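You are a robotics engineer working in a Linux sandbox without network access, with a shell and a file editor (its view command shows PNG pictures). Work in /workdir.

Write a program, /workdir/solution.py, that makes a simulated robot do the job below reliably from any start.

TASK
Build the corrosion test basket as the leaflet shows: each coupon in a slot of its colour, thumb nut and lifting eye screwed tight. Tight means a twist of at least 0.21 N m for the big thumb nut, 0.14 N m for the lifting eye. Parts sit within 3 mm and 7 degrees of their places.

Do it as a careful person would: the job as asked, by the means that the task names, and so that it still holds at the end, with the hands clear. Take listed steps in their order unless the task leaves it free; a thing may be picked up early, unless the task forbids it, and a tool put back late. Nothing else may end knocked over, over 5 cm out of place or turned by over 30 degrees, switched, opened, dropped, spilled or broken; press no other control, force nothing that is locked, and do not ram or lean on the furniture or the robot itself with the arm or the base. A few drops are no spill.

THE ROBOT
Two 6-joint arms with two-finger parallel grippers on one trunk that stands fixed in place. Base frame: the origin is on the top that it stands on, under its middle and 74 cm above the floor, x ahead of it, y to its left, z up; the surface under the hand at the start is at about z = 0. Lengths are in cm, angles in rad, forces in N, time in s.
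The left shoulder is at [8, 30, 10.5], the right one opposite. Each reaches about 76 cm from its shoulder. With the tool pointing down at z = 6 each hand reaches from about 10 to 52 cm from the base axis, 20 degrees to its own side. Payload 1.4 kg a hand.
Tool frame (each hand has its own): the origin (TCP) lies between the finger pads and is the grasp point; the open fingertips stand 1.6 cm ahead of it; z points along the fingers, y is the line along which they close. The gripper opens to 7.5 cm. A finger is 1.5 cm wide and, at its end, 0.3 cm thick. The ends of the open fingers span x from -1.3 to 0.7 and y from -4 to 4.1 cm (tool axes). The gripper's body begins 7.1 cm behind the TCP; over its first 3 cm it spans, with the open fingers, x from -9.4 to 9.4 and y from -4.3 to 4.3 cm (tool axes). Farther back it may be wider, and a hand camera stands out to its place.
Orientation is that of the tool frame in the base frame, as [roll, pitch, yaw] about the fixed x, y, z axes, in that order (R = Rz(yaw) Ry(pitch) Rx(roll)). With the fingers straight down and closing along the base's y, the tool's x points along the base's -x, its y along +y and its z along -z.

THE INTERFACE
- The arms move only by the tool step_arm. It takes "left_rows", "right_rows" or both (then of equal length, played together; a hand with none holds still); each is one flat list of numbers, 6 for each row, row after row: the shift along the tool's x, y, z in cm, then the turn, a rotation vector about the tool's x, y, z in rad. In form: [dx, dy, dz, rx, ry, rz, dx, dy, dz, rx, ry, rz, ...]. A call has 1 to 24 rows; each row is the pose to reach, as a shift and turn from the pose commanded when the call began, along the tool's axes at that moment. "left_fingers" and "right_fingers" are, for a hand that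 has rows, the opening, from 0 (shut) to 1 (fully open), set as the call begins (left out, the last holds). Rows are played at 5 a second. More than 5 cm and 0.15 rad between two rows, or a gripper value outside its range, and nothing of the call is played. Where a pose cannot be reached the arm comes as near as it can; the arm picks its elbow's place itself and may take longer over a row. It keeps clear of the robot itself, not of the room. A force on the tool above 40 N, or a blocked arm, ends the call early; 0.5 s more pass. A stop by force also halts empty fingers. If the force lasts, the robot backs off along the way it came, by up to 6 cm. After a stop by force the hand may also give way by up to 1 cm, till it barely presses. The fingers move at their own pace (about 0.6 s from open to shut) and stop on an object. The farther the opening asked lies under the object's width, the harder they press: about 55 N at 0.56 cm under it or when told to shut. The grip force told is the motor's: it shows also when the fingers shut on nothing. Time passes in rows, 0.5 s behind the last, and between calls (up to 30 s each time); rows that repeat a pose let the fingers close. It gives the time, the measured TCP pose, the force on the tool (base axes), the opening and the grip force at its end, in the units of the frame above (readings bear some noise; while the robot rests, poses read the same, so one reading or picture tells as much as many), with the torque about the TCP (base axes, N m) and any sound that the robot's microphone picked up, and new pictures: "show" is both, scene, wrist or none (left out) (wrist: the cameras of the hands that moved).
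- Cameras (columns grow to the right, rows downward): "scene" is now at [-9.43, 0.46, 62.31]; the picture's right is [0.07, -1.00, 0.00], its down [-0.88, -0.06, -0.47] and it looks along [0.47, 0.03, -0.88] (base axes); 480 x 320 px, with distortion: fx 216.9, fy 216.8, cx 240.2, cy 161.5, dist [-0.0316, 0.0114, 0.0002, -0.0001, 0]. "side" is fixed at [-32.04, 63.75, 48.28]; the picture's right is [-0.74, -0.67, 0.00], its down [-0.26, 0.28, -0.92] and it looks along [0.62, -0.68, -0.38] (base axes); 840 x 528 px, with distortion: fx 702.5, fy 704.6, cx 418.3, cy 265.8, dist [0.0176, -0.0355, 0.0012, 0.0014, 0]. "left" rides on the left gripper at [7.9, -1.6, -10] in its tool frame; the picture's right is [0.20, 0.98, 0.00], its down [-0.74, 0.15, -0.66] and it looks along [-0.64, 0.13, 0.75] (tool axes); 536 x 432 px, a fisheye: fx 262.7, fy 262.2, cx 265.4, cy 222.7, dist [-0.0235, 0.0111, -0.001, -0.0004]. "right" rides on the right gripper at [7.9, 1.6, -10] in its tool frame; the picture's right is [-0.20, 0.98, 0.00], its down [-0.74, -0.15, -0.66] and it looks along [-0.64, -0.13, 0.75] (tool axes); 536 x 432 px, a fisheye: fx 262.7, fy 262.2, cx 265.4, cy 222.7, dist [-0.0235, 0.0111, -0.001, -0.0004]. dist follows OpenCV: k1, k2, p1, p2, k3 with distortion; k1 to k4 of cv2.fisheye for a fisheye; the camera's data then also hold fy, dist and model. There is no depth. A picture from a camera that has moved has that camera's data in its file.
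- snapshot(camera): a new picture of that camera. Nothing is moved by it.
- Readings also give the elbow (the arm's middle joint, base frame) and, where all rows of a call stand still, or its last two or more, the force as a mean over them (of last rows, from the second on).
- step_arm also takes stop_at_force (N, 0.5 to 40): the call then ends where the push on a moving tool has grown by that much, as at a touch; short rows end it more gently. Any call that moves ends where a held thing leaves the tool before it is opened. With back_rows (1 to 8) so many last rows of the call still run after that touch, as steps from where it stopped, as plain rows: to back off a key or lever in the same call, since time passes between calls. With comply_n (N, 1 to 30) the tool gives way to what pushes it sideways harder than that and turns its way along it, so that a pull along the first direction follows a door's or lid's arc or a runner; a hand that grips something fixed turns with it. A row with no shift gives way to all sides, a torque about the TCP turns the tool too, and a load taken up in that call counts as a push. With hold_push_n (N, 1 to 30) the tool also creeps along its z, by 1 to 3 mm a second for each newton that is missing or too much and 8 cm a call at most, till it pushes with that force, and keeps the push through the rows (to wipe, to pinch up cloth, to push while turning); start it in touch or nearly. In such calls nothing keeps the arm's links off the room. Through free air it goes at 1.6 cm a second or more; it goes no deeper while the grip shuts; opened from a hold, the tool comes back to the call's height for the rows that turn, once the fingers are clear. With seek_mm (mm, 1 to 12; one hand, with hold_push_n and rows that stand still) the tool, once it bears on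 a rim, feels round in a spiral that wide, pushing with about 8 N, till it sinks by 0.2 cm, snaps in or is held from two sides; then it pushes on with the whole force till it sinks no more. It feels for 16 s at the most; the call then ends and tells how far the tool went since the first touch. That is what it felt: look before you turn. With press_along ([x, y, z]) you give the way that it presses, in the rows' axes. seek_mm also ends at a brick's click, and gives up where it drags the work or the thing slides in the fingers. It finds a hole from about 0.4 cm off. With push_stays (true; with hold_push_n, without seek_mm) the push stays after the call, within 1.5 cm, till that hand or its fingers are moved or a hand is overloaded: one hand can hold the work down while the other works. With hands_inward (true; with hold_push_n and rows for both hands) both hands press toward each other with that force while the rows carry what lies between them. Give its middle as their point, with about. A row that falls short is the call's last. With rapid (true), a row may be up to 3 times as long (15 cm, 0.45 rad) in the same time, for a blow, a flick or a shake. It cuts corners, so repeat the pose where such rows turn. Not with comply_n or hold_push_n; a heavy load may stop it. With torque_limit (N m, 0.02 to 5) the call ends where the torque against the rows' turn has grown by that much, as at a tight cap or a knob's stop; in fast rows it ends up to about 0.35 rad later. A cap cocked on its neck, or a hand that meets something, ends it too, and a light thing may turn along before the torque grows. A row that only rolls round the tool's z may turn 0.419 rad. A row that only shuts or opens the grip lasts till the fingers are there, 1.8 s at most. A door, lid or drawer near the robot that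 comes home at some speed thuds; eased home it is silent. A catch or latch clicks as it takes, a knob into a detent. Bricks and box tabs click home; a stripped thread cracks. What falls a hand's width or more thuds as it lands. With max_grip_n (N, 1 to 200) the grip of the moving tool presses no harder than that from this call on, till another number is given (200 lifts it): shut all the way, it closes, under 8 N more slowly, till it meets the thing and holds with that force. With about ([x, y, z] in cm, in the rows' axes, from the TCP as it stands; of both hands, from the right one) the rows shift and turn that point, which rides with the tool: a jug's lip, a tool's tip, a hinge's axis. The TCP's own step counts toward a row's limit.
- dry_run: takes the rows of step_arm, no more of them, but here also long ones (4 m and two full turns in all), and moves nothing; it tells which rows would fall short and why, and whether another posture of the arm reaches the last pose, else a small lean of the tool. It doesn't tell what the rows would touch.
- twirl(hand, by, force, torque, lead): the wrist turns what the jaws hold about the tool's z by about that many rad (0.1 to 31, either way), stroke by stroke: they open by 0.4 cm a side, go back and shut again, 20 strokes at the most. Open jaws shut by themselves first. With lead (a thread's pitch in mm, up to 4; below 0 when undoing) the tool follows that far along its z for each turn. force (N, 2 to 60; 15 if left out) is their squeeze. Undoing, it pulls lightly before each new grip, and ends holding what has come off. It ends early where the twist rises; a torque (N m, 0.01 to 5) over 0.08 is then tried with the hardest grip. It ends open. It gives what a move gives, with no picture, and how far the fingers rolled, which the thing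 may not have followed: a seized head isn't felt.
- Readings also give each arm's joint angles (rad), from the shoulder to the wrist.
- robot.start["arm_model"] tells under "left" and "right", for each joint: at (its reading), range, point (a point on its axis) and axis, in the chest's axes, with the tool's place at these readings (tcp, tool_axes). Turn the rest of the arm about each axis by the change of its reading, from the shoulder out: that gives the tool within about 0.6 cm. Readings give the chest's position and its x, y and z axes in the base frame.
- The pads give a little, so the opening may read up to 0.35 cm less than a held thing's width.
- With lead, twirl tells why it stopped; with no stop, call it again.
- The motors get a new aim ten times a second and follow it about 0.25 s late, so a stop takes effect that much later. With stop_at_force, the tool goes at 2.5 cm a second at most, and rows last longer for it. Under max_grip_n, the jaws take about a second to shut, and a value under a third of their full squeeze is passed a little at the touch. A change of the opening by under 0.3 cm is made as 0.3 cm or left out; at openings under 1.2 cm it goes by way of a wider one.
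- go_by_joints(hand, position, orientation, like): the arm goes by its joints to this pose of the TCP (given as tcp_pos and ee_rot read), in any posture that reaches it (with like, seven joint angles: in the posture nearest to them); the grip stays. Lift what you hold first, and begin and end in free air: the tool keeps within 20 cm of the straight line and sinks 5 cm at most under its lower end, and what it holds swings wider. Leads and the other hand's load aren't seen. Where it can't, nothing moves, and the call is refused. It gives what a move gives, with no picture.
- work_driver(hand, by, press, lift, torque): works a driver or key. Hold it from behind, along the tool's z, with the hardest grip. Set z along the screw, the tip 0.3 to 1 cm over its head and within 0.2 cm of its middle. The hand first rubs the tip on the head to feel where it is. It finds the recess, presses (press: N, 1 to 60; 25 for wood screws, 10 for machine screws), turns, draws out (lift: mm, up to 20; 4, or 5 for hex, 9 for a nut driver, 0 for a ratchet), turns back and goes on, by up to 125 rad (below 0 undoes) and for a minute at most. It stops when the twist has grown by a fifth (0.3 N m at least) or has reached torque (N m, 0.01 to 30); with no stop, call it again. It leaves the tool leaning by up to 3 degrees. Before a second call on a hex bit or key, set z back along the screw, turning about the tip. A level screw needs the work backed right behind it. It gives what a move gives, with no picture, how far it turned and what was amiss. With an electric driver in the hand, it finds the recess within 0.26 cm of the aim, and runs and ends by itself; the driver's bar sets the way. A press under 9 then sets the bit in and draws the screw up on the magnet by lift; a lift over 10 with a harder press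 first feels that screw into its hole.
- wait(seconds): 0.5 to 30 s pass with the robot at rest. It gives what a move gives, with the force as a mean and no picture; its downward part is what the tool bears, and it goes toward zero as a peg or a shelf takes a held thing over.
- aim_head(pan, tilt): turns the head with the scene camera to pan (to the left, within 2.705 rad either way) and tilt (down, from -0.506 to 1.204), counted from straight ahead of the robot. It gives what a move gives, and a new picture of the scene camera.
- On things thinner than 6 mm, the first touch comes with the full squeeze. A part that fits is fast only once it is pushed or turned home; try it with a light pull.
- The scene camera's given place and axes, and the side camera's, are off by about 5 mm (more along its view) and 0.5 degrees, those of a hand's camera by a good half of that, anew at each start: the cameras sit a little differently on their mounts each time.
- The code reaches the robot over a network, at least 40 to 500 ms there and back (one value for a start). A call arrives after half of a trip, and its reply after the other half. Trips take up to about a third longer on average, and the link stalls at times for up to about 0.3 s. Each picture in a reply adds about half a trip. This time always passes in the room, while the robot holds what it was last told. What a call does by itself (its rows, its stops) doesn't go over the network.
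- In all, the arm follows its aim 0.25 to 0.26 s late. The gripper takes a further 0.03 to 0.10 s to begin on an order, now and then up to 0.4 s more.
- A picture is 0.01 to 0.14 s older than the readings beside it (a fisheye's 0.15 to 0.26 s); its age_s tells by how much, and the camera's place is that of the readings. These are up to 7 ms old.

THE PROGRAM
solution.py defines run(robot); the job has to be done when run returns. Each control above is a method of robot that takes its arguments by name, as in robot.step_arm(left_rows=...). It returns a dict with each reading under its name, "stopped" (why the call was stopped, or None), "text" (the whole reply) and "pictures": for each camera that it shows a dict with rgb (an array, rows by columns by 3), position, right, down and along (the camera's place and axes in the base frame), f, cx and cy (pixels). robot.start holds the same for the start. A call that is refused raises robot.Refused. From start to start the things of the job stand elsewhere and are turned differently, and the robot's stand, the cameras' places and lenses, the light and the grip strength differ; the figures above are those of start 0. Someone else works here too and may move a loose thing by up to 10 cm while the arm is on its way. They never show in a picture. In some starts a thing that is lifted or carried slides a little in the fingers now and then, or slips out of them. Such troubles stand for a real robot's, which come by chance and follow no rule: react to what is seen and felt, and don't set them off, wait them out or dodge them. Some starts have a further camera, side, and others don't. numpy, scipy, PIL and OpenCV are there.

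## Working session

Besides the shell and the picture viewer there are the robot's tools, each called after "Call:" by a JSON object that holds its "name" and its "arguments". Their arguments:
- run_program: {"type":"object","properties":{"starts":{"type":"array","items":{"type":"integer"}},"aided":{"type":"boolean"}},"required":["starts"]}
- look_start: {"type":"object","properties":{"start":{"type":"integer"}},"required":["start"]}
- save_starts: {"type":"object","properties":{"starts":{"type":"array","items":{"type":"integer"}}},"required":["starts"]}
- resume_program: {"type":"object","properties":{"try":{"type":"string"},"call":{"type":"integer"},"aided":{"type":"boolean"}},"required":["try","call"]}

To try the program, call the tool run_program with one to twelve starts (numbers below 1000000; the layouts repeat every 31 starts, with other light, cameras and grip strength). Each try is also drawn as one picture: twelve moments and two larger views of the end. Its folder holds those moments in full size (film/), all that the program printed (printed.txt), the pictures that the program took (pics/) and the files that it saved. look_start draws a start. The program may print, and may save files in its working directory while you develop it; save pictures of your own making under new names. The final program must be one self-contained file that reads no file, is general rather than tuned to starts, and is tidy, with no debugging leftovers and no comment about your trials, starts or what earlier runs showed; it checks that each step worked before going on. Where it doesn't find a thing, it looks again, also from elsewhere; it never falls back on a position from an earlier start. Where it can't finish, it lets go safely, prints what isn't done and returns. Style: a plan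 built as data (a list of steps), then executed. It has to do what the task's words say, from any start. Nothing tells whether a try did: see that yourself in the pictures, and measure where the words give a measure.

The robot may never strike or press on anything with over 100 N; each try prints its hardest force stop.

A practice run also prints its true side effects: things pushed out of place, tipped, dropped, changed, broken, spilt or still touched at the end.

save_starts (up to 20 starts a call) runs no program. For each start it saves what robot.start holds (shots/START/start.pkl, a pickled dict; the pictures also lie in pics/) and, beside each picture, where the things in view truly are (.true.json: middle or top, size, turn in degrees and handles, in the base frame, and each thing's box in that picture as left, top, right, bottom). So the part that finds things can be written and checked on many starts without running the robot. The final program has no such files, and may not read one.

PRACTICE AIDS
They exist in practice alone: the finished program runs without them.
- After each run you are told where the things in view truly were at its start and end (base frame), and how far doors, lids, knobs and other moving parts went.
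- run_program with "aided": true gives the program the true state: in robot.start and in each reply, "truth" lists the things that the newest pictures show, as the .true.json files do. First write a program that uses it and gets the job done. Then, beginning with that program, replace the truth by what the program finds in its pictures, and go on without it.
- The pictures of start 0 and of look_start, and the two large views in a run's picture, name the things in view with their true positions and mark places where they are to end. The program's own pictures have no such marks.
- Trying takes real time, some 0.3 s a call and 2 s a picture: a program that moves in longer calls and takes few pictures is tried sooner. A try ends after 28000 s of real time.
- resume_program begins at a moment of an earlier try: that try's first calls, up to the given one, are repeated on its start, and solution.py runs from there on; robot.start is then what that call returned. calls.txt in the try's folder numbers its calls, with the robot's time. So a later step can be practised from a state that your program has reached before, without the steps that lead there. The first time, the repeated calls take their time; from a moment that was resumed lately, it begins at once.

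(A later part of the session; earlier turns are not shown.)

```bash
cd /workdir && cat src/f_arm.py src/g_bench.py
```

```text
# ---------------------------------------------------------------- calibration and motion

class Trouble(Exception):
    """A step did not work out."""


class Calibration:
    """A Kalman filter over both arms' errors and the places of the large things that their cameras see.

    An arm has six joint offsets, three joint compliances and six errors of its camera's mount."""

    ARM_SPREAD = np.r_[[1.5 * DEG] * 6, 0.1 * DEG, 0.15 * DEG, 0.6 * DEG, 0.16, 0.16, 0.32, [0.004] * 3]
    ARM_MEAN = np.r_[[0] * 6, 0.08 * DEG, 0.1 * DEG, 0.7 * DEG, [0] * 6]
    PLAY = np.diag(np.square([0.09, 0.09, 0.07, 0.003, 0.003, 0.003]))
    LANDMARKS = ("foot", "carrier", "keeper", "rack")

    def __init__(self):
        self.slots = {"left": np.arange(15), "right": np.arange(15, 30)}
        self.slots.update({name: 30 + 3 * i + np.arange(3) for i, name in enumerate(self.LANDMARKS)})
        self.state = np.r_[self.ARM_MEAN, self.ARM_MEAN, np.zeros(12)]
        self.covariance = np.diag(np.r_[self.ARM_SPREAD, self.ARM_SPREAD, np.ones(12)] ** 2)

    def joint_errors(self, side, q, state=None):
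        x = (self.state if state is None else state)[self.slots[side]]
        return x[:6] + (x[6:9] * gravity_torques(q)) @ np.eye(6)[1:4]

    def mount_error(self, side, state=None):
        x = (self.state if state is None else state)[self.slots[side]]
        return pose(x[9:12], x[12:])

    def landmark(self, name, state=None):
        x, y, yaw = (self.state if state is None else state)[self.slots[name]]
        return at(x, y, 0, yaw)

    def put(self, name, T, spread=(1.0, 1.0, 0.3)):
        """Starts afresh with a landmark that is new or has moved."""
        slot = self.slots[name]
        self.state[slot] = T[0, 3], T[1, 3], yaw_of(T)
        self.covariance[slot, :] = self.covariance[:, slot] = 0
        self.covariance[slot, slot] = np.square(spread)

    def jacobian(self, predict, slots):
        back, J = inv(predict(self.state)), np.zeros((6, len(self.state)))
        for i in slots:
            J[:, i] = twist(back @ predict(self.state + 1e-5 * (np.arange(len(self.state)) == i))) / 1e-5
        return J

    def update(self, predict, slots, seen, information, noise, gate=60.0):
        """Takes in that the pose predict(state) was seen; False, and no change, where the two cannot agree."""
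        noise = np.linalg.inv(information + 1e-3 * np.eye(6)) + noise
        before = self.state
        for _ in range(2):
            J = self.jacobian(predict, slots)
            surprise = twist(inv(predict(self.state)) @ seen) + J @ (self.state - before)
            expected = J @ self.covariance @ J.T + noise
            gain = self.covariance @ J.T @ np.linalg.inv(expected)
            self.state = before + gain @ surprise
        if surprise @ np.linalg.solve(expected, surprise) > gate:
            self.state = before
            return False
        self.covariance = self.covariance - gain @ expected @ gain.T
        return True


class Arm:
    """One arm. Poses given to it and told by it are true ones: the calibration is applied here."""

    FRICTION = np.array([5, 9, 10, 10, 9, 6]) * 1e-3
    DITHER = np.array([5, 10, -12, 12, 10, 8]) * 1e-3
    STIFFNESS = np.array([80, 80, 80, 10, 10, 10])
    OPEN = 7.5

    def __init__(self, robot, side, calibration):
        self.robot, self.side, self.calibration = robot, side, calibration
        self.take_in(robot.start)
        self.mount = inv(forward(side, self.read)) @ View(robot.start["pictures"][side]).pose
        self.aim, self.aim_known = self.read, False
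        self.droop, self.load, self.parked = np.zeros(6), 0.0, False

    def take_in(self, reply):
        T = np.eye(4)
        T[:3, :3] = Rotation.from_euler("xyz", reply[self.side + "_ee_rot"]).as_matrix()
        T[:3, 3] = reply[self.side + "_tcp_pos"]
        self.read = inverse(self.side, T)
        self.gap = reply[self.side + "_finger_gap"]
        self.force = np.array(reply[self.side + "_ft_force"])
        self.torque = np.array(reply[self.side + "_wrist_torque"])

    @property
    def joints(self):
        return self.read + self.calibration.joint_errors(self.side, self.read)

    @property
    def pose(self):
        return forward(self.side, self.joints)

    def camera(self, state=None):
        q = self.read + self.calibration.joint_errors(self.side, self.read, state)
        return forward(self.side, q) @ self.mount @ self.calibration.mount_error(self.side, state)

    def look(self):
        view = View(self.robot.snapshot(camera=self.side)["pictures"][self.side])
        view.pose = self.camera()
        return view

    def reading_for(self, q):
        return q - self.calibration.joint_errors(self.side, q)

    def slack(self, T):
        """How far the joints stay inside their limits at tool pose T (or a stack); below zero where it is out of reach."""
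        q = self.reading_for(inverse(self.side, T))
        return np.minimum(q - JOINT_LOW, JOINT_HIGH - q).min(-1)

    def solve(self, T):
        if self.slack(T) < -0.02:
            raise Trouble(f"the {self.side} arm cannot reach a pose")
        return inverse(self.side, T)

    def play(self, commands, opening=None, **options):
        """Sends joint commands as rows, with more rows between where a step would be too long."""
        rows, last = [], self.aim
        for q in np.clip(commands, JOINT_LOW + 0.002, JOINT_HIGH - 0.002):
            step = twist(inv(forward(self.side, last)) @ forward(self.side, q))
            count = int(max(norm(step[:3]) / 4.5, norm(step[3:]) / (0.4 if options.get("rapid") else 0.135))) + 1
            rows += [last + (q - last) * (i + 1) / count for i in range(count)]
            last = q
        if opening is not None:
            options[self.side + "_fingers"] = float(np.clip(opening / self.OPEN, 0, 1))
        for first in range(0, len(rows), 24):
            chunk, back = rows[first:first + 24], inv(forward(self.side, self.aim))
            flat = [float(x) for T in forward(self.side, chunk) for x in twist(back @ T)]
            reply = self.robot.step_arm(**{self.side + "_rows": flat}, **options)
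            self.take_in(reply)
            self.aim = chunk[-1]
            if reply["stopped"]:
                self.aim, self.aim_known = self.read, False
                raise Trouble(f"the {self.side} arm was stopped: {reply['stopped']}")

    def command_for(self, path):
        """The joint commands under which the arm, with what it carries, rests at these true joint angles."""
        path = np.atleast_2d(path)
        heights = forward(self.side, (path[:, None] + 1e-4 * np.eye(7, 6)).reshape(-1, 6))[:, 2, 3].reshape(-1, 7)
        sag = self.load * (heights[:, :6] - heights[:, 6:]) / 1e-4 / 100 / self.STIFFNESS
        return self.reading_for(path) + sag + self.droop

    def follow(self, path, **options):
        """Goes through true joint angles, leading each joint by what its friction holds back."""
        wanted = self.command_for(path)
        led = wanted + self.FRICTION * np.clip(np.diff(np.r_[[self.joints], path], axis=0) / 0.001, -1, 1)
        self.play(np.r_[led, led[-1:], wanted[-1:]], **options)

    def straight(self, T, start=None, pace=1.5, **options):
        """Moves the tool along a straight line, pace cm a row."""
        start = self.pose if start is None else start
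        step = twist(inv(start) @ T)
        count = int(max(norm(step[:3]) / pace, norm(step[3:]) / (0.05 * pace))) + 1
        self.follow([self.solve(between(start, T, (i + 1) / count)) for i in range(count)], **options)

    def miss(self, T, point):
        """How far a point that rides with the tool is from where tool pose T would have it."""
        return apply(self.pose, point) - apply(T, point)

    def settle(self, T, point=AXIS, within=0.12, tries=2):
        """Shakes the joints out of their friction, ever less, until the point is where tool pose T has it."""
        wanted = self.solve(T)
        for attempt in range(tries + (not self.aim_known)):
            askew = norm(twist(inv(T) @ self.pose)[3:])
            if self.aim_known and norm(self.miss(T, point) * [1, 1, 0.5]) < within and askew < 0.2 * within:
                return
            shakes = [size * (-1) ** i * self.DITHER for i, size in enumerate(np.linspace(2.4, 0.6, 7))] + [0]
            self.play([self.command_for(wanted)[0] + shake for shake in shakes])
            if self.aim_known:
                self.droop = np.clip(self.droop + 0.6 * (wanted - self.joints), -0.04, 0.04)
            else:
                self.aim, self.aim_known, self.droop = self.read, True, np.zeros(6)

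    def twisting(self):
        """The clockwise torque that the hand exerts: the mean of the reading and of what the roll joint's lag tells."""
        return (self.torque[2] + (self.read[5] - self.aim[5] - self.FRICTION[5]) * self.STIFFNESS[5]) / 2

    def fingers(self, opening, force=200, rows=3):
        self.play([self.aim] * rows, opening, max_grip_n=force)


# ---------------------------------------------------------------- what is on the bench

RACK_SEATS = {
    **{f"coupon {i + 1}": ("coupon", at(4.2 * i - 10.5, 3.0, 0.4, PI / 2)) for i in range(6)},
    **{f"guard rod {i + 1}": ("guard", at(2.1 + 4.2 * i, -3.2, 0.4)) for i in range(3)},
    "washer": ("washer", at(-10.5, -3.2, 2.8)),
}
# The bench top, the robot's mast and the arms' bases.
FIXTURES = [(*cylinder(200, -5, 0), 0), (*cylinder(5.4, 0, 5.5), 0), (*cylinder(4.4, 0, 12), 0),
            (*cylinder(3.2, 0, 60, -1.0), 0)] + [(*cylinder(5.0, 0, 15, x, y), 0) for x, y, _ in SHOULDERS.values()]
CLUTTER_HEIGHT = 17.0
PARKED = np.array([1.5, 0.0, 1.35, 1.3, 0, 0])
JOINT_LEVERS = np.array([45, 45, 40, 25, 20, 14])


class Bench:
    """The arms, the things as last seen, and ways to move among them."""

    def __init__(self, robot):
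        self.robot = robot
        self.calibration = Calibration()
        self.arms = {side: Arm(robot, side, self.calibration) for side in SHOULDERS}
        self.things = {}
        self.clutter = np.full(MAP.shape[:2], 99.0)
        self.random = np.random.default_rng(0)

    def add(self, name, T, posture=None):
        """Notes a thing that rests on the bench, roughly at the place T."""
        thing = self.things.setdefault(name, Thing(name, name, T))
        thing.posture = thing.posture if posture is None else posture
        thing.local, thing.bearer, thing.sighted = T @ thing.posture, None, False
        if name in Calibration.LANDMARKS:
            self.calibration.put(name, T)
        if name == "rack" and "washer" not in self.things:
            self.things.update({part: Thing(part, kind, seat, thing) for part, (kind, seat) in RACK_SEATS.items()})
        return thing

    def borne_by(self, bearer):
        return [thing for thing in self.things.values() if thing.bearer is bearer]

    def family(self, thing):
        return [thing] + [member for child in self.borne_by(thing) for member in self.family(child)]

    def load_of(self, arm):
        return [member for held in self.borne_by(arm) for member in self.family(held)]

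    def obstacles(self, but=()):
        standing = [thing for thing in self.things.values() if thing not in but and thing.root.bearer is None]
        return np.array(FIXTURES + [row for thing in standing for row in thing.blocks()])

    def balls(self, arm, gap):
        """The hand and what it holds as balls in the tool's axes."""
        balls = [hand_balls(arm.side, gap)]
        for thing in self.load_of(arm):
            own = thing.balls()
            balls.append(np.c_[apply(inv(arm.pose) @ thing.pose, own[:, :3]), own[:, 3]])
        return np.concatenate(balls)

    def room(self, poses, balls, blocks):
        """For each pose, how far each ball stays from the blocks and the clutter."""
        points = balls[:, :3] @ np.swapaxes(poses[:, :3, :3], 1, 2) + poses[:, None, :3, 3]
        low, high = points.min((0, 1)) - 5, points.max((0, 1)) + 5
        size = blocks[:, 2:5].sum(1)[:, None]
        near = ((blocks[:, :2] + size > low[:2]) & (blocks[:, :2] - size < high[:2])).all(1) & (blocks[:, 6] > low[2])
        free = np.hypot(self.clutter[cells_of(points)], np.maximum(points[..., 2] - CLUTTER_HEIGHT, 0))
        if near.any():
            free = np.minimum(free, distances(points.astype(np.float32), blocks[near].astype(np.float32)).min(2))
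        return free - balls[:, 3]

    def route(self, arm, goal, gap, margin):
        """Joint angles to pass on the way to the tool pose goal: straight there, or by way of places higher up."""
        balls, blocks = self.balls(arm, gap), self.obstacles()
        first, last = arm.joints, arm.solve(goal)
        ends = forward(arm.side, [first, last])
        room = self.room(ends, balls, blocks)

        def free(a, b):
            count = int(norm((b - a) * JOINT_LEVERS) / 1.0) + 2
            poses = forward(arm.side, np.linspace(a, b, count))
            away = np.linalg.norm(poses[:, None, :3, 3] - ends[:, :3, 3], axis=2)
            needed = np.minimum(margin, (np.minimum(room, 1.0).min(1) - 0.2 + 0.2 * away).min(1))
            return all((self.room(poses[i::4], balls, blocks).min(1) >= needed[i::4]).all() for i in range(min(4, count)))

        def above(T, q, rise):
            for lean in (0, 10, 20, 30, 45, 60):
                raised = moved(T, rise * UP)
                raised[:3, :3] = pose(rotvec=polar(lean * DEG, q[0] - PI / 2))[:3, :3] @ T[:3, :3]
                if arm.slack(raised) > 0.05:
                    return [inverse(arm.side, raised)]
            return []

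        def anywhere(q):
            turn = q[0] + self.random.normal(0, 0.3)
            place = SHOULDERS[arm.side] + polar(self.random.uniform(18, 42), turn, self.random.uniform(4, 20))
            T = tool(place, turn + self.random.uniform(-1, 1), self.random.uniform(0.3, 0.9))
            return [inverse(arm.side, T)] if arm.slack(T) > 0.05 else []

        if free(first, last):
            return [last]
        outs, ins = [first], [last]
        for rise in (2, 4, 7, 11, 16, 22) + (None,) * 60:
            for near, far, T in ((outs, ins, ends[0]), (ins, outs, ends[1])):
                for q in above(T, near[0], rise) if rise else anywhere(near[0]):
                    parent = next((way for way in near if free(way[-6:], q)), None)
                    if parent is None:
                        continue
                    near.append(np.r_[parent, q])
                    for other in far:
                        if free(q, other[-6:]):
                            a, b = (near[-1], other) if near is outs else (other, near[-1])
                            return list(a.reshape(-1, 6)[1:]) + list(b.reshape(-1, 6)[::-1])
        raise Trouble(f"the {arm.side} arm finds no free way")

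    def go(self, arm, goal, opening=None, margin=2.2):
        """Brings the tool to the pose goal, clear of everything, with the other arm out of the way."""
        for other in self.arms.values():
            if other is not arm:
                self.park(other)
        self.travel(arm, goal, opening, margin)

    def travel(self, arm, goal, opening, margin):
        path, last = [], arm.joints
        for q in self.route(arm, goal, max(arm.gap, opening or 0), margin):
            count = int(norm((q - last) * JOINT_LEVERS) / (3.0 if arm.load > 8 else 5.5)) + 2
            path += list(last + np.outer(0.5 - 0.5 * np.cos(np.arange(1, count + 1) * PI / count), q - last))
            last = q
        arm.parked = False
        arm.follow(np.array(path), opening=opening)

    def approach(self, arm, goal):
        """A short move, in a straight line if nothing is in the way."""
        start = arm.pose
        poses = np.array([between(start, goal, share) for share in np.linspace(0, 1, 12)])
        if arm.slack(poses).min() > 0 and self.room(poses, self.balls(arm, arm.gap), self.obstacles()).min() > 0.1:
            if norm(goal[:3, 3] - start[:3, 3]) > 1.5:
                arm.straight(goal)
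        else:
            self.travel(arm, goal, None, 1.0)

    def withdraw(self, arm, T, rise):
        """Takes the open fingers off what they held at the tool pose T: upward, or backward where there is more room."""
        balls, blocks, options = self.balls(arm, arm.gap), self.obstacles(), []
        for way in (UP, UP - T[:3, 2], -T[:3, 2], -T[:3, 2] * [1, 1, 0] + 0.01 * UP):
            poses = np.array([moved(T, way / norm(way) * far) for far in np.linspace(0.3, rise, 8)])
            poses = poses[np.cumprod(arm.slack(poses) > 0) > 0]
            if len(poses):
                room = self.room(poses, balls, blocks).min(1)
                options.append((min(room.min(), 0.25) * 10 + min(room[-1], 1.0) + len(poses) / 8 - 0.05 * len(options), poses[-1]))
        if options:
            arm.straight(max(options, key=lambda option: option[0])[1], T, pace=0.8)

    def park(self, arm):
        if not arm.parked:
            self.travel(arm, forward(arm.side, PARKED * [1 if arm.side == "left" else -1, 1, 1, 1, 1, 1]), None, 3.0)
            arm.parked = True
```

```bash
cd /workdir && cat src/h_plan.py src/i_sight.py
```

```text
# ---------------------------------------------------------------- choosing grips

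PAD = np.array([0.05, 0.0, 1.1])
YAWS = np.arange(24) * 15 * DEG


class Handle:
    """The ways to hold a kind of part: one for each lean and yaw of the tool, with the pads on the part's axis.

    tip is the height of the fingertips on the part; keyed parts are held at these yaws only;
    a part looks the same when turned by symmetry steps of yaw."""

    def __init__(self, kind, tip, width, weight, symmetry=1, keyed=range(24), leans=range(-30, 51, 10)):
        self.width, self.weight, self.symmetry = width, weight, symmetry
        self.squeeze = 60 if weight > 1.5 else 35
        self.hover = KINDS[kind][1][-1][-1] - tip + 1.2
        sink = lambda lean: 0 if kind == "eye" else 0.45 * np.cos(lean) + 0.62 * abs(np.sin(lean))
        self.holds = np.array([[tool((tip + sink(lean)) * UP, yaw, lean) @ pose(-PAD) for yaw in YAWS]
                               for lean in np.array(leans) * DEG])
        balls = hand_balls("left", width + 1.8)
        points = balls[:, :3] @ np.swapaxes(self.holds[..., :3, :3], -1, -2) + self.holds[..., None, :3, 3]
        room = distances(points, np.array(Thing(kind, kind, np.eye(4)).blocks())).min(-1) - balls[:, 3]
        self.usable = (room / needed_room(balls)).min(-1) > 0.7
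        self.usable[:, [i for i in range(24) if i not in keyed]] = False
        self.looks_down = np.array(leans)[:, None] > -35

    def fits(self, gap):
        """Whether fingers that have shut to this gap hold the part."""
        return gap > 0.06 and abs(gap - self.width + 0.08) < 0.35


def needed_room(balls):
    """The fingertips may come closer to things than the rest of the hand."""
    return 0.12 + 0.07 * np.linalg.norm(balls[:, :3] - PAD, axis=1) * (balls[:, 2] < 0.5)


HANDLES = {
    "foot": Handle("foot", 10.5, 0.8, 12.3, 24),
    "carrier": Handle("carrier", 2.05, 2.4, 3.3, 24, leans=(-25, -20, -15, 0, 15, 30, 45)),
    "sleeve": Handle("sleeve", 2.3, 1.8, 0.0),
    "coupon": Handle("coupon", 5.4, 0.3, 0.3, 12, (0, 12), range(-30, 51, 5)),
    "guard": Handle("guard", 5.6, 1.0, 0.4),
    "keeper": Handle("keeper", 1.05, 2.4, 1.0, 8),
    "washer": Handle("washer", -0.2, 2.5, 0.0),
    "nut": Handle("nut", 0.25, 3.2, 0.4),
    "eye": Handle("eye", EYE_RING, 3.1, 0.4, 1, (6, 18), (-110, -100, -90, -80, 80, 85, 90, 100, 110)),
}
COLLAR = Handle("eye", 0.8, 2.1, 0.4, 1, (0, 12), range(-10, 21, 5))
STROKE_GAP = 5.2


class Grip:
    """An arm, the tool's pose in the part's axes, and where it is to put the part."""

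    def __init__(self, merit, arm, hold, goal):
        self.merit, self.arm, self.hold, self.goal = merit, arm, hold, goal


class Planner:
    """Finds the arm and the grip that suit a part both where it is and where it is to go."""

    def __init__(self, bench):
        self.bench = bench

    def rate(self, arm, thing, T, rise, wanted, spare=1.8, handle=None):
        """The merit of each wanted hold on the thing at pose T, reached from rise cm above; 0 where it will not do."""
        handle = handle or HANDLES[thing.kind]
        tools, merits = T @ handle.holds[wanted], np.zeros(wanted.shape)
        slack = np.minimum(arm.slack(tools), arm.slack(moved(tools, rise * UP)))
        merit, reached = np.zeros(len(tools)), slack > 0.04
        if reached.any():
            balls = hand_balls(arm.side, handle.width + spare)
            room = self.bench.room(tools[reached], balls, self.bench.obstacles(self.bench.family(thing)))
            ratio = room / needed_room(balls)
            tips, rest = ratio[:, balls[:, 2] > 0.5].min(1), ratio[:, balls[:, 2] <= 0.5].min(1)
            lean = np.arccos(-tools[reached, 2, 2])
            merit[reached] = (np.minimum(slack[reached] / 0.2, 1) + np.minimum(rest / 2, 1) + 0.6 - 0.5 * lean) \
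                * (rest > 0.8) * (tips > 0.3)
        merits[wanted] = np.maximum(merit, 0)
        return merits

    def at_rest(self, arm, thing, T, wanted=True):
        handle = HANDLES[thing.kind]
        return self.rate(arm, thing, T, 3.0 if tilt_of(T) > 0.3 else handle.hover, handle.usable & wanted)

    def at_goal(self, arm, thing, goal, rise):
        """Merits at the goal, by the tool's lean and its yaw in the goal's axes."""
        handle = HANDLES[thing.kind]
        wanted = np.any([np.roll(handle.usable, i, 1) for i in range(0, 24, handle.symmetry)], 0)
        return self.rate(arm, thing, goal, rise, wanted & handle.looks_down, 0.9)

    @staticmethod
    def pair(arm, handle, picks, places, goal):
        shifts = np.arange(0, 24, handle.symmetry)
        turned_places = np.array([np.roll(places, -shift, 1) for shift in shifts])
        least = np.minimum(picks, turned_places)
        merit = (least > 0) * (0.7 * least + 0.15 * (picks + turned_places))
        k, lean, yaw = np.unravel_index(merit.argmax(), merit.shape)
        return Grip(merit[k, lean, yaw], arm, handle.holds[lean, yaw], goal @ at(0, 0, 0, YAWS[shifts[k]]))

    def direct(self, thing, goal, rise):
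        """The best grip for taking the thing straight to the goal, and the best merit at the goal alone."""
        grips, best_place = [], 0.0
        for arm in self.bench.arms.values():
            places = self.at_goal(arm, thing, goal, rise)
            picks = self.at_rest(arm, thing, thing.pose, places.any(1)[:, None])
            grips.append(self.pair(arm, HANDLES[thing.kind], picks, places, goal))
            best_place = max(best_place, places.max())
        return max(grips, key=lambda grip: grip.merit), best_place

    def free_places(self, radius, but):
        """Places between the arms where a thing of this radius can stand, and the room around it there."""
        places = np.array([(x, y, 0.5) for x in np.arange(12, 42, 1.5) for y in np.arange(-24, 24.1, 1.5)])
        blocks = self.bench.obstacles(but)[1:]
        blocks[:, 5] = 0
        room = np.minimum(distances(places, blocks).min(1), self.bench.clutter[cells_of(places)] - 2) - radius
        return places[room > 1.2, :2], room[room > 1.2]

    def detour(self, thing, goal, rise):
        """The best grip for putting the thing down somewhere from where it can go straight to the goal."""
        handle, arms = HANDLES[thing.kind], list(self.bench.arms.values())
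        picks = {arm: self.at_rest(arm, thing, thing.pose) for arm in arms}
        places = {arm: self.at_goal(arm, thing, goal, rise) for arm in arms}
        spots, room = self.free_places(max(thing.shape[0][4], 2.5), self.bench.family(thing))
        reach = np.array([np.linalg.norm(spots - shoulder[:2], axis=1) for shoulder in SHOULDERS.values()])
        order = np.argsort(np.maximum(reach.max(0), 38) - 2 * np.minimum(room, 6))
        best, tried = Grip(0.0, None, None, None), []
        for spot in spots[order]:
            if len(tried) == 12 or best.merit > 1.8:
                break
            if all(norm(spot - other) > 5 for other in tried):
                tried.append(spot)
                for T in (at(*spot, 0, yaw) @ thing.posture for yaw in YAWS[::2]):
                    there = {arm: self.at_rest(arm, thing, T, (picks[arm] > 0) | places[arm].any(1)[:, None]) for arm in arms}
                    onward = max(self.pair(arm, handle, there[arm], places[arm], goal).merit for arm in arms)
                    for arm in arms:
                        merits = np.minimum(np.minimum(picks[arm], there[arm]), onward)
                        if merits.max() > best.merit:
                            best = Grip(merits.max(), arm, handle.holds.reshape(-1, 4, 4)[merits.argmax()], T)
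        return best

    def stroke(self, thing, T):
        """The best arm and hold for half turns of a part at T; the hold is the one in the middle of the stroke."""
        handle, grips = COLLAR if thing.kind == "eye" else HANDLES[thing.kind], []
        for arm in self.bench.arms.values():
            wanted = np.tile(handle.usable.any(1)[:, None], 24)
            merits = self.rate(arm, thing, T, 0.0, wanted, STROKE_GAP - handle.width, handle)
            merits = np.min([np.roll(merits, shift, 1) for shift in range(-6, 7)], 0)
            grips.append(Grip(merits.max(), arm, handle.holds.reshape(-1, 4, 4)[merits.argmax()], T))
        return max(grips, key=lambda grip: grip.merit)

    def viewpoints(self, thing, arms):
        """Arms and tool poses for a clear look at a thing, the best first and each well apart from the others."""
        bench, target, options = self.bench, thing.middle, []
        solids = [solid for other in bench.things.values() if other.root is not thing.root for solid in other.solids(other.pose)]
        back = {"rack": 17, "foot": 15, "carrier": 11, "keeper": 11}.get(thing.kind, 8) + 4 * (not thing.sighted)
        for arm in arms:
            heading = np.arctan2(*(target - SHOULDERS[arm.side])[1::-1])
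            choices = np.array([(yaw, lean) for yaw in range(-90, 91, 15) for lean in range(0, 61, 10)]) * DEG
            tools = np.array([tool(target, heading + yaw, lean) @ at(0, 0, -back) for yaw, lean in choices])
            slack = arm.slack(tools)
            room = bench.room(tools, bench.balls(arm, Arm.OPEN), bench.obstacles()).min(1)
            merit = (np.minimum(slack / 0.3, 1) + np.minimum(room / 4, 1) - 0.2 * np.abs(choices[:, 0])
                     - np.abs(choices[:, 1] - 0.35) - 0.02 * norm(target - SHOULDERS[arm.side]) - 0.6 * arm.parked)
            options += [(merit[i], arm, tools[i]) for i in np.flatnonzero((slack > 0.08) & (room > 2.3))
                        if not hidden((tools[i] @ arm.mount)[:3, 3], target[None], solids, 1.0)[0]]
        chosen = []
        for _, arm, T in sorted(options, key=lambda option: -option[0]):
            if all(norm((T @ arm.mount - S @ other.mount)[:3, 3]) > 9 for other, S in chosen):
                chosen.append((arm, T))
        return chosen

    def aiming_poses(self, arm, thing, entry):
        """Tool poses near the part's entry from which the camera sees past what the hand holds, the best first."""
        bench, options = self.bench, []
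        asides = (7.5, 10.5, 13.5) if thing.shape[0][4] > 3 else (0.5, 2.5, 5.5)
        shifts = [polar(aside, yaw, rise) for aside in asides for yaw in YAWS[::2] for rise in (1.6, 3.0)]
        tools = np.array([moved(entry, shift) @ inv(thing.local) for shift in shifts])
        room = bench.room(tools, bench.balls(arm, arm.gap), bench.obstacles()).min(1)
        marks = [polar(5.6, yaw, 2.0) for yaw in YAWS[::2]] + [z * UP for z in (6, 9, 12, 14.5)]
        marks = np.r_[apply(bench.things["foot"].pose, marks), [entry[:3, 3]] * 4]
        for T, shift, slack, free in zip(tools, shifts, arm.slack(tools), room):
            if slack > 0.03 and free > 0.3:
                camera = T @ arm.mount
                solids = [solid_at(T, solid) for solid in hand_solids(arm.gap)] + thing.solids(T @ thing.local)
                ahead = apply(inv(camera), marks)
                clear = ~hidden(camera[:3, 3], marks, solids, 0.2) & (np.hypot(*ahead.T[:2]) < 1.1 * ahead[:, 2])
                options.append((5 * min(clear.mean(), 0.75) + min(slack / 0.2, 1) + min(free, 1) - 0.13 * norm(shift), T))
        chosen = []
        for _, T in sorted(options, key=lambda option: -option[0]):
            if all(norm((T - other)[:3, 3]) > 3 for other in chosen):
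                chosen.append(T)
        return chosen

    def rehearse(self, steps, station, limit):
        """The cost of the steps with the foot at this station; gives up at the limit."""
        things, cost = self.bench.things, 0.0
        before = [(thing, thing.local, thing.bearer) for thing in things.values()]
        things["foot"].local = station
        for step in steps:
            if cost >= limit:
                break
            thing = things[step.part]
            goal = things[step.on].pose @ step.seat
            if step.action == "screw":
                merit = self.stroke(thing, goal).merit
            else:
                grip, at_goal = self.direct(thing, goal, step.depth + 0.8)
                merit = grip.merit
                if merit < 0.45 * at_goal and thing.bearer is None:
                    at_rest = max(self.at_rest(arm, thing, thing.pose).max() for arm in self.bench.arms.values())
                    merit = max(merit, 0.45 * min(at_rest, at_goal))
                thing.local, thing.bearer = step.seat, things[step.on]
            cost += (2.6 - merit) ** 2 if merit else 50
        for thing, local, bearer in before:
            thing.local, thing.bearer = local, bearer
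        return cost

    def station(self, steps):
        """Where to build: a grip that moves the foot there, or None where it stands well as it is."""
        foot = self.bench.things["foot"]
        spots, room = self.free_places(6.0, [foot])
        left, right = (np.linalg.norm(spots - shoulder[:2], axis=1) for shoulder in SHOULDERS.values())
        awkward = (np.maximum(left - 35, 0) + np.maximum(right - 32, 0) + np.maximum(26 - np.minimum(left, right), 0)
                   + np.maximum(18 - spots[:, 0], 0) + np.maximum(3 - room, 0))
        best, least, tried = None, self.rehearse(steps, foot.pose, np.inf) - 1.0, []
        for spot in spots[np.argsort(awkward)]:
            if len(tried) >= (5 if least < 10 else 14):
                break
            if all(norm(spot - other) > 3.5 for other in tried):
                tried.append(spot)
                options = []
                for station in (at(*spot, 0, yaw_of(foot.pose) + yaw) for yaw in YAWS[::2]):
                    grip = self.direct(foot, station, 5.5)[0]
                    if grip.merit:
                        options.append((0.3 * (2.6 - grip.merit) ** 2 + self.rehearse(steps[:1], station, np.inf), grip))
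                for _, grip in sorted(options, key=lambda option: option[0])[:2]:
                    cost = 0.3 * (2.6 - grip.merit) ** 2 + self.rehearse(steps, grip.goal, least)
                    if cost < least:
                        best, least = grip, cost
        return best, least




# ---------------------------------------------------------------- seeing

HEAD_AIMS = [(0.0, 1.1), (0.35, 1.0), (-0.35, 1.0), (0.0, 0.8)]


class Eyes:
    """Finds things in the pictures and keeps the bench's notes up to date."""

    def __init__(self, bench):
        self.bench = bench

    def scene(self):
        survey = Survey(View(self.bench.robot.snapshot(camera="scene")["pictures"]["scene"]))
        survey.explain(FIXTURES[1:3])
        return survey

    def screens(self, arm, but):
        """The solids that may hide something from the arm's camera."""
        others = [thing for thing in self.bench.things.values() if thing not in but]
        return [solid_at(arm.pose, solid) for solid in hand_solids(arm.gap)] \
            + [solid for thing in others for solid in thing.solids(thing.pose)]

    @staticmethod
    def model(frame, shown, members=()):
        """The edges of the shown things in the axes of frame; each of the members may hide them."""
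        poses = {thing: inv(frame) @ thing.pose for thing in [*shown, *members]}
        solids = {thing: thing.solids(poses[thing]) for thing in members}

        def edges(eye):
            rows = []
            for thing in shown:
                own = placed(poses[thing], thing.edges(apply(inv(poses[thing]), eye)))
                others = [solid for other in members if other is not thing for solid in solids[other]]
                rows.append(own[~hidden(eye, own[:, :3] + 0.12 * UP, others, 0.08)])
            return np.concatenate(rows)
        return edges

    def find_mount(self, arm, view):
        """Finds the camera's place on the hand from the outline of the open fingers."""
        calibration, edges = self.bench.calibration, finger_edges(arm.gap)
        predict = lambda state: inv(arm.mount @ calibration.mount_error(arm.side, state))
        found = fit(view, lambda eye: edges, view.pose @ predict(None), [0.3] * 3 + [0.004] * 3, (), (9, 7, 5, 3, 2, 1.5, 1.5))
        noise = np.diag(np.square([0.02, 0.01, 0.03, 0.003, 0.003, 0.003]))
        return found.share > 0.7 and calibration.update(predict, calibration.slots[arm.side][9:],
                                                        inv(view.pose) @ found.pose, found.information, noise)

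    def spread(self, arm, T, slots=(), landmark=None):
        """How far something at T, or a landmark, may seem to lie off, by what the calibration does not know."""
        calibration = self.bench.calibration
        predict = lambda state: inv(arm.camera(state)) @ (calibration.landmark(landmark, state) if landmark else T)
        J = calibration.jacobian(predict, np.r_[calibration.slots[arm.side], slots].astype(int))
        return np.sqrt(np.diag(J @ calibration.covariance @ J.T + 4 * calibration.PLAY))

    def sight(self, arm, view, thing, in_passing=False):
        """Fits a landmark with what it bears, and lets the calibration learn from it."""
        calibration, name, family = self.bench.calibration, thing.name, self.bench.family(thing)
        shown = [member for member in family if name == "rack" or member.kind in Calibration.LANDMARKS]
        model, screens = self.model(thing.pose, shown, family), self.screens(arm, family)
        spread = self.spread(arm, None, calibration.slots[name], name)
        heights = (0.0,) if spread[2] < 0.3 else np.arange(-2, 3) * spread[2]
        guesses, span = [calibration.landmark(name) @ at(0, 0, z) for z in heights], max(2.5 * spread[:2].max(), 0.8)
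        if in_passing and len(visible_edges(view, model, guesses[0], screens)) < 60:
            return False
        loose, step = np.maximum(spread, [0.5, 0.5, 0, 0, 0, 0.05]), max(0.12, span / 18)
        reaches = (3, 2, 1.5, 1.5) if spread[3:].max() < 0.012 else (8, 6, 5, 4, 3, 2, 1.5, 1.5)
        if not thing.sighted and name == "rack":
            guesses = [guess @ at(0, 0, 0, yaw * DEG + half) for guess in guesses for yaw in (-4, 0, 4) for half in (0, PI)]
        elif not thing.sighted:
            def round_edges(eye):
                edges = model(eye)
                return edges[np.abs(np.linalg.norm(edges[:, :2], axis=1) - 3.5) > 2.05]
            rough = fit(view, round_edges, search(view, round_edges, guesses, span, step, screens), loose, screens, reaches)
            guesses, span = [rough.pose @ at(0, 0, 0, yaw) for yaw in np.arange(0, 360, 2.5) * DEG], 0.0
        found = fit(view, model, search(view, model, guesses, span, step, screens), loose, screens, reaches)
        if found.share < (0.75 if in_passing else 0.6) or found.count < 30 or (not thing.sighted and found.information[5, 5] < 1e4):
            return False
        seen = inv(view.pose) @ found.pose
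        learn = lambda: calibration.update(lambda state: inv(arm.camera(state)) @ calibration.landmark(name, state),
                                           np.r_[calibration.slots[arm.side], calibration.slots[name]],
                                           seen, found.information / (4 if in_passing else 1), calibration.PLAY)
        if not (thing.sighted and learn()):
            if in_passing:
                return False
            calibration.put(name, found.pose, (2.0, 2.0, 0.3))
            if not learn():
                return False
        for landmark in self.bench.borne_by(None):
            if landmark.name in Calibration.LANDMARKS:
                landmark.local = calibration.landmark(landmark.name)
        view.pose = arm.camera()
        if not in_passing:
            thing.local, thing.sighted = view.pose @ seen, True
        return True

    def look(self, arm, but):
        """A picture of the arm's camera; the calibration learns from the landmarks that it shows besides this thing."""
        view = arm.look()
        for thing in self.bench.borne_by(None):
            if thing.name in Calibration.LANDMARKS and thing.sighted and thing is not but.root \
                    and norm(thing.middle - view.pose[:3, 3]) < 38:
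                self.sight(arm, view, thing, in_passing=True)
        return view

    def spot(self, arm, view, thing):
        """Fits a small part on the bench."""
        frame, screens, lying = thing.pose @ inv(thing.posture), self.screens(arm, [thing]), thing.lying
        model, frame = self.model(frame, [thing]), at(*frame[:2, 3], 0, yaw_of(frame))
        height = self.spread(arm, frame)[2]
        yaws = np.arange(0, 360, 12) * DEG if lying and not thing.sighted else (0.0,)
        guess = search(view, model, [frame @ at(0, 0, 0, yaw) for yaw in yaws], 2.0 if thing.sighted else 3.5, 0.15, screens)
        found = fit(view, model, guess, [1, 1, height, 0.005, 0.005, 0.2 if lying else 0.01], screens)
        if found.share < 0.55 or found.count < 15:
            return False
        thing.local, thing.sighted = at(*found.pose[:3, 3], yaw_of(found.pose)) @ thing.posture, True
        return True

    def variants(self, frame, thing):
        """The thing's edges as they are lit on the bench, and, less to be trusted, against any background."""
        lit = self.model(frame, [thing])
        return (lit, 0.0), (lambda eye: np.maximum(lit(eye), [-np.inf] * 9 + [1]), 0.1)

    def refine(self, arm, view, thing):
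        """Whether a part is seen where it is to sit on another."""
        screens, spread = self.screens(arm, [thing]), [0.08, 0.08, 0.1, 0.02, 0.02, 0.05]
        fits = ((fit(view, model, thing.pose, spread, screens, (3, 2, 1.5, 1.5)), doubt) for model, doubt in self.variants(thing.pose, thing))
        return any(found.share - doubt > (0.35 if thing.kind == "eye" else 0.48) and found.count >= 8 for found, doubt in fits)

    def in_hand(self, arm, view, thing):
        """Fits a held part, which may have slid or swivelled between the fingers."""
        frame, screens = arm.pose @ pose(PAD), self.screens(arm, [thing])
        swivelled, options = [frame @ pose(rotvec=(0, angle * DEG, 0)) for angle in range(-15, 16, 3)], []
        for model, handicap in self.variants(frame, thing):
            slid = search(view, model, swivelled, 0.9, 0.1, screens, frame[:3, [0, 2]].T)
            for guess, doubt in ((frame, handicap), (slid, handicap + 0.12)):
                found = fit(view, model, guess, [0.15, 0.05, 0.08, 0.01, 0.025, 0.015], screens, (4, 3, 2, 1.5, 1.5))
                options.append((found.share * (found.count >= 8) - doubt, found.pose))
        share, T = max(options, key=lambda option: option[0])
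        if share > 0.4:
            thing.local = inv(arm.pose) @ T @ inv(frame) @ thing.pose
        return share > 0.4

    def see(self, arm, view, thing):
        """Fits a thing wherever it is noted to be; False if it is not there."""
        if thing.bearer is arm:
            return self.in_hand(arm, view, thing)
        if thing.bearer is not None:
            return self.see(arm, view, thing.root) and self.refine(arm, view, thing)
        return self.sight(arm, view, thing) if thing.name in Calibration.LANDMARKS else self.spot(arm, view, thing)

    def tints(self, arm, view, thing):
        """Redness and greenness of the carrier's six slot marks or of the rack's six coupons; NaN for one out of sight."""
        if thing.kind == "carrier":
            marks = [(x, y, 1.82) for x in np.linspace(2.9, 4.3, 5) for y in (-0.56, 0.56)]
            patches = [(thing, apply(thing.pose @ at(0, 0, 0, i * PI / 3), marks)) for i in range(6)]
        else:
            face = [(x, 0, z) for x in (-0.5, 0, 0.5) for z in np.linspace(3.5, 6.5, 5)]
            patches = [(part, apply(part.pose, face)) for part in self.bench.borne_by(thing) if part.kind == "coupon"]
        tints = np.full((6, 2), np.nan)
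        for i, (part, points) in enumerate(patches):
            uv = view.project(points)
            clear = view.inside(uv) & ~hidden(view.pose[:3, 3], points, self.screens(arm, [part]), 0.1)
            if clear.sum() >= 3:
                red, green, blue = np.log(np.maximum(np.median(view.sample(uv[clear]), 0), 0) + 4)
                tints[i] = red - blue, green - blue
        return tints
```

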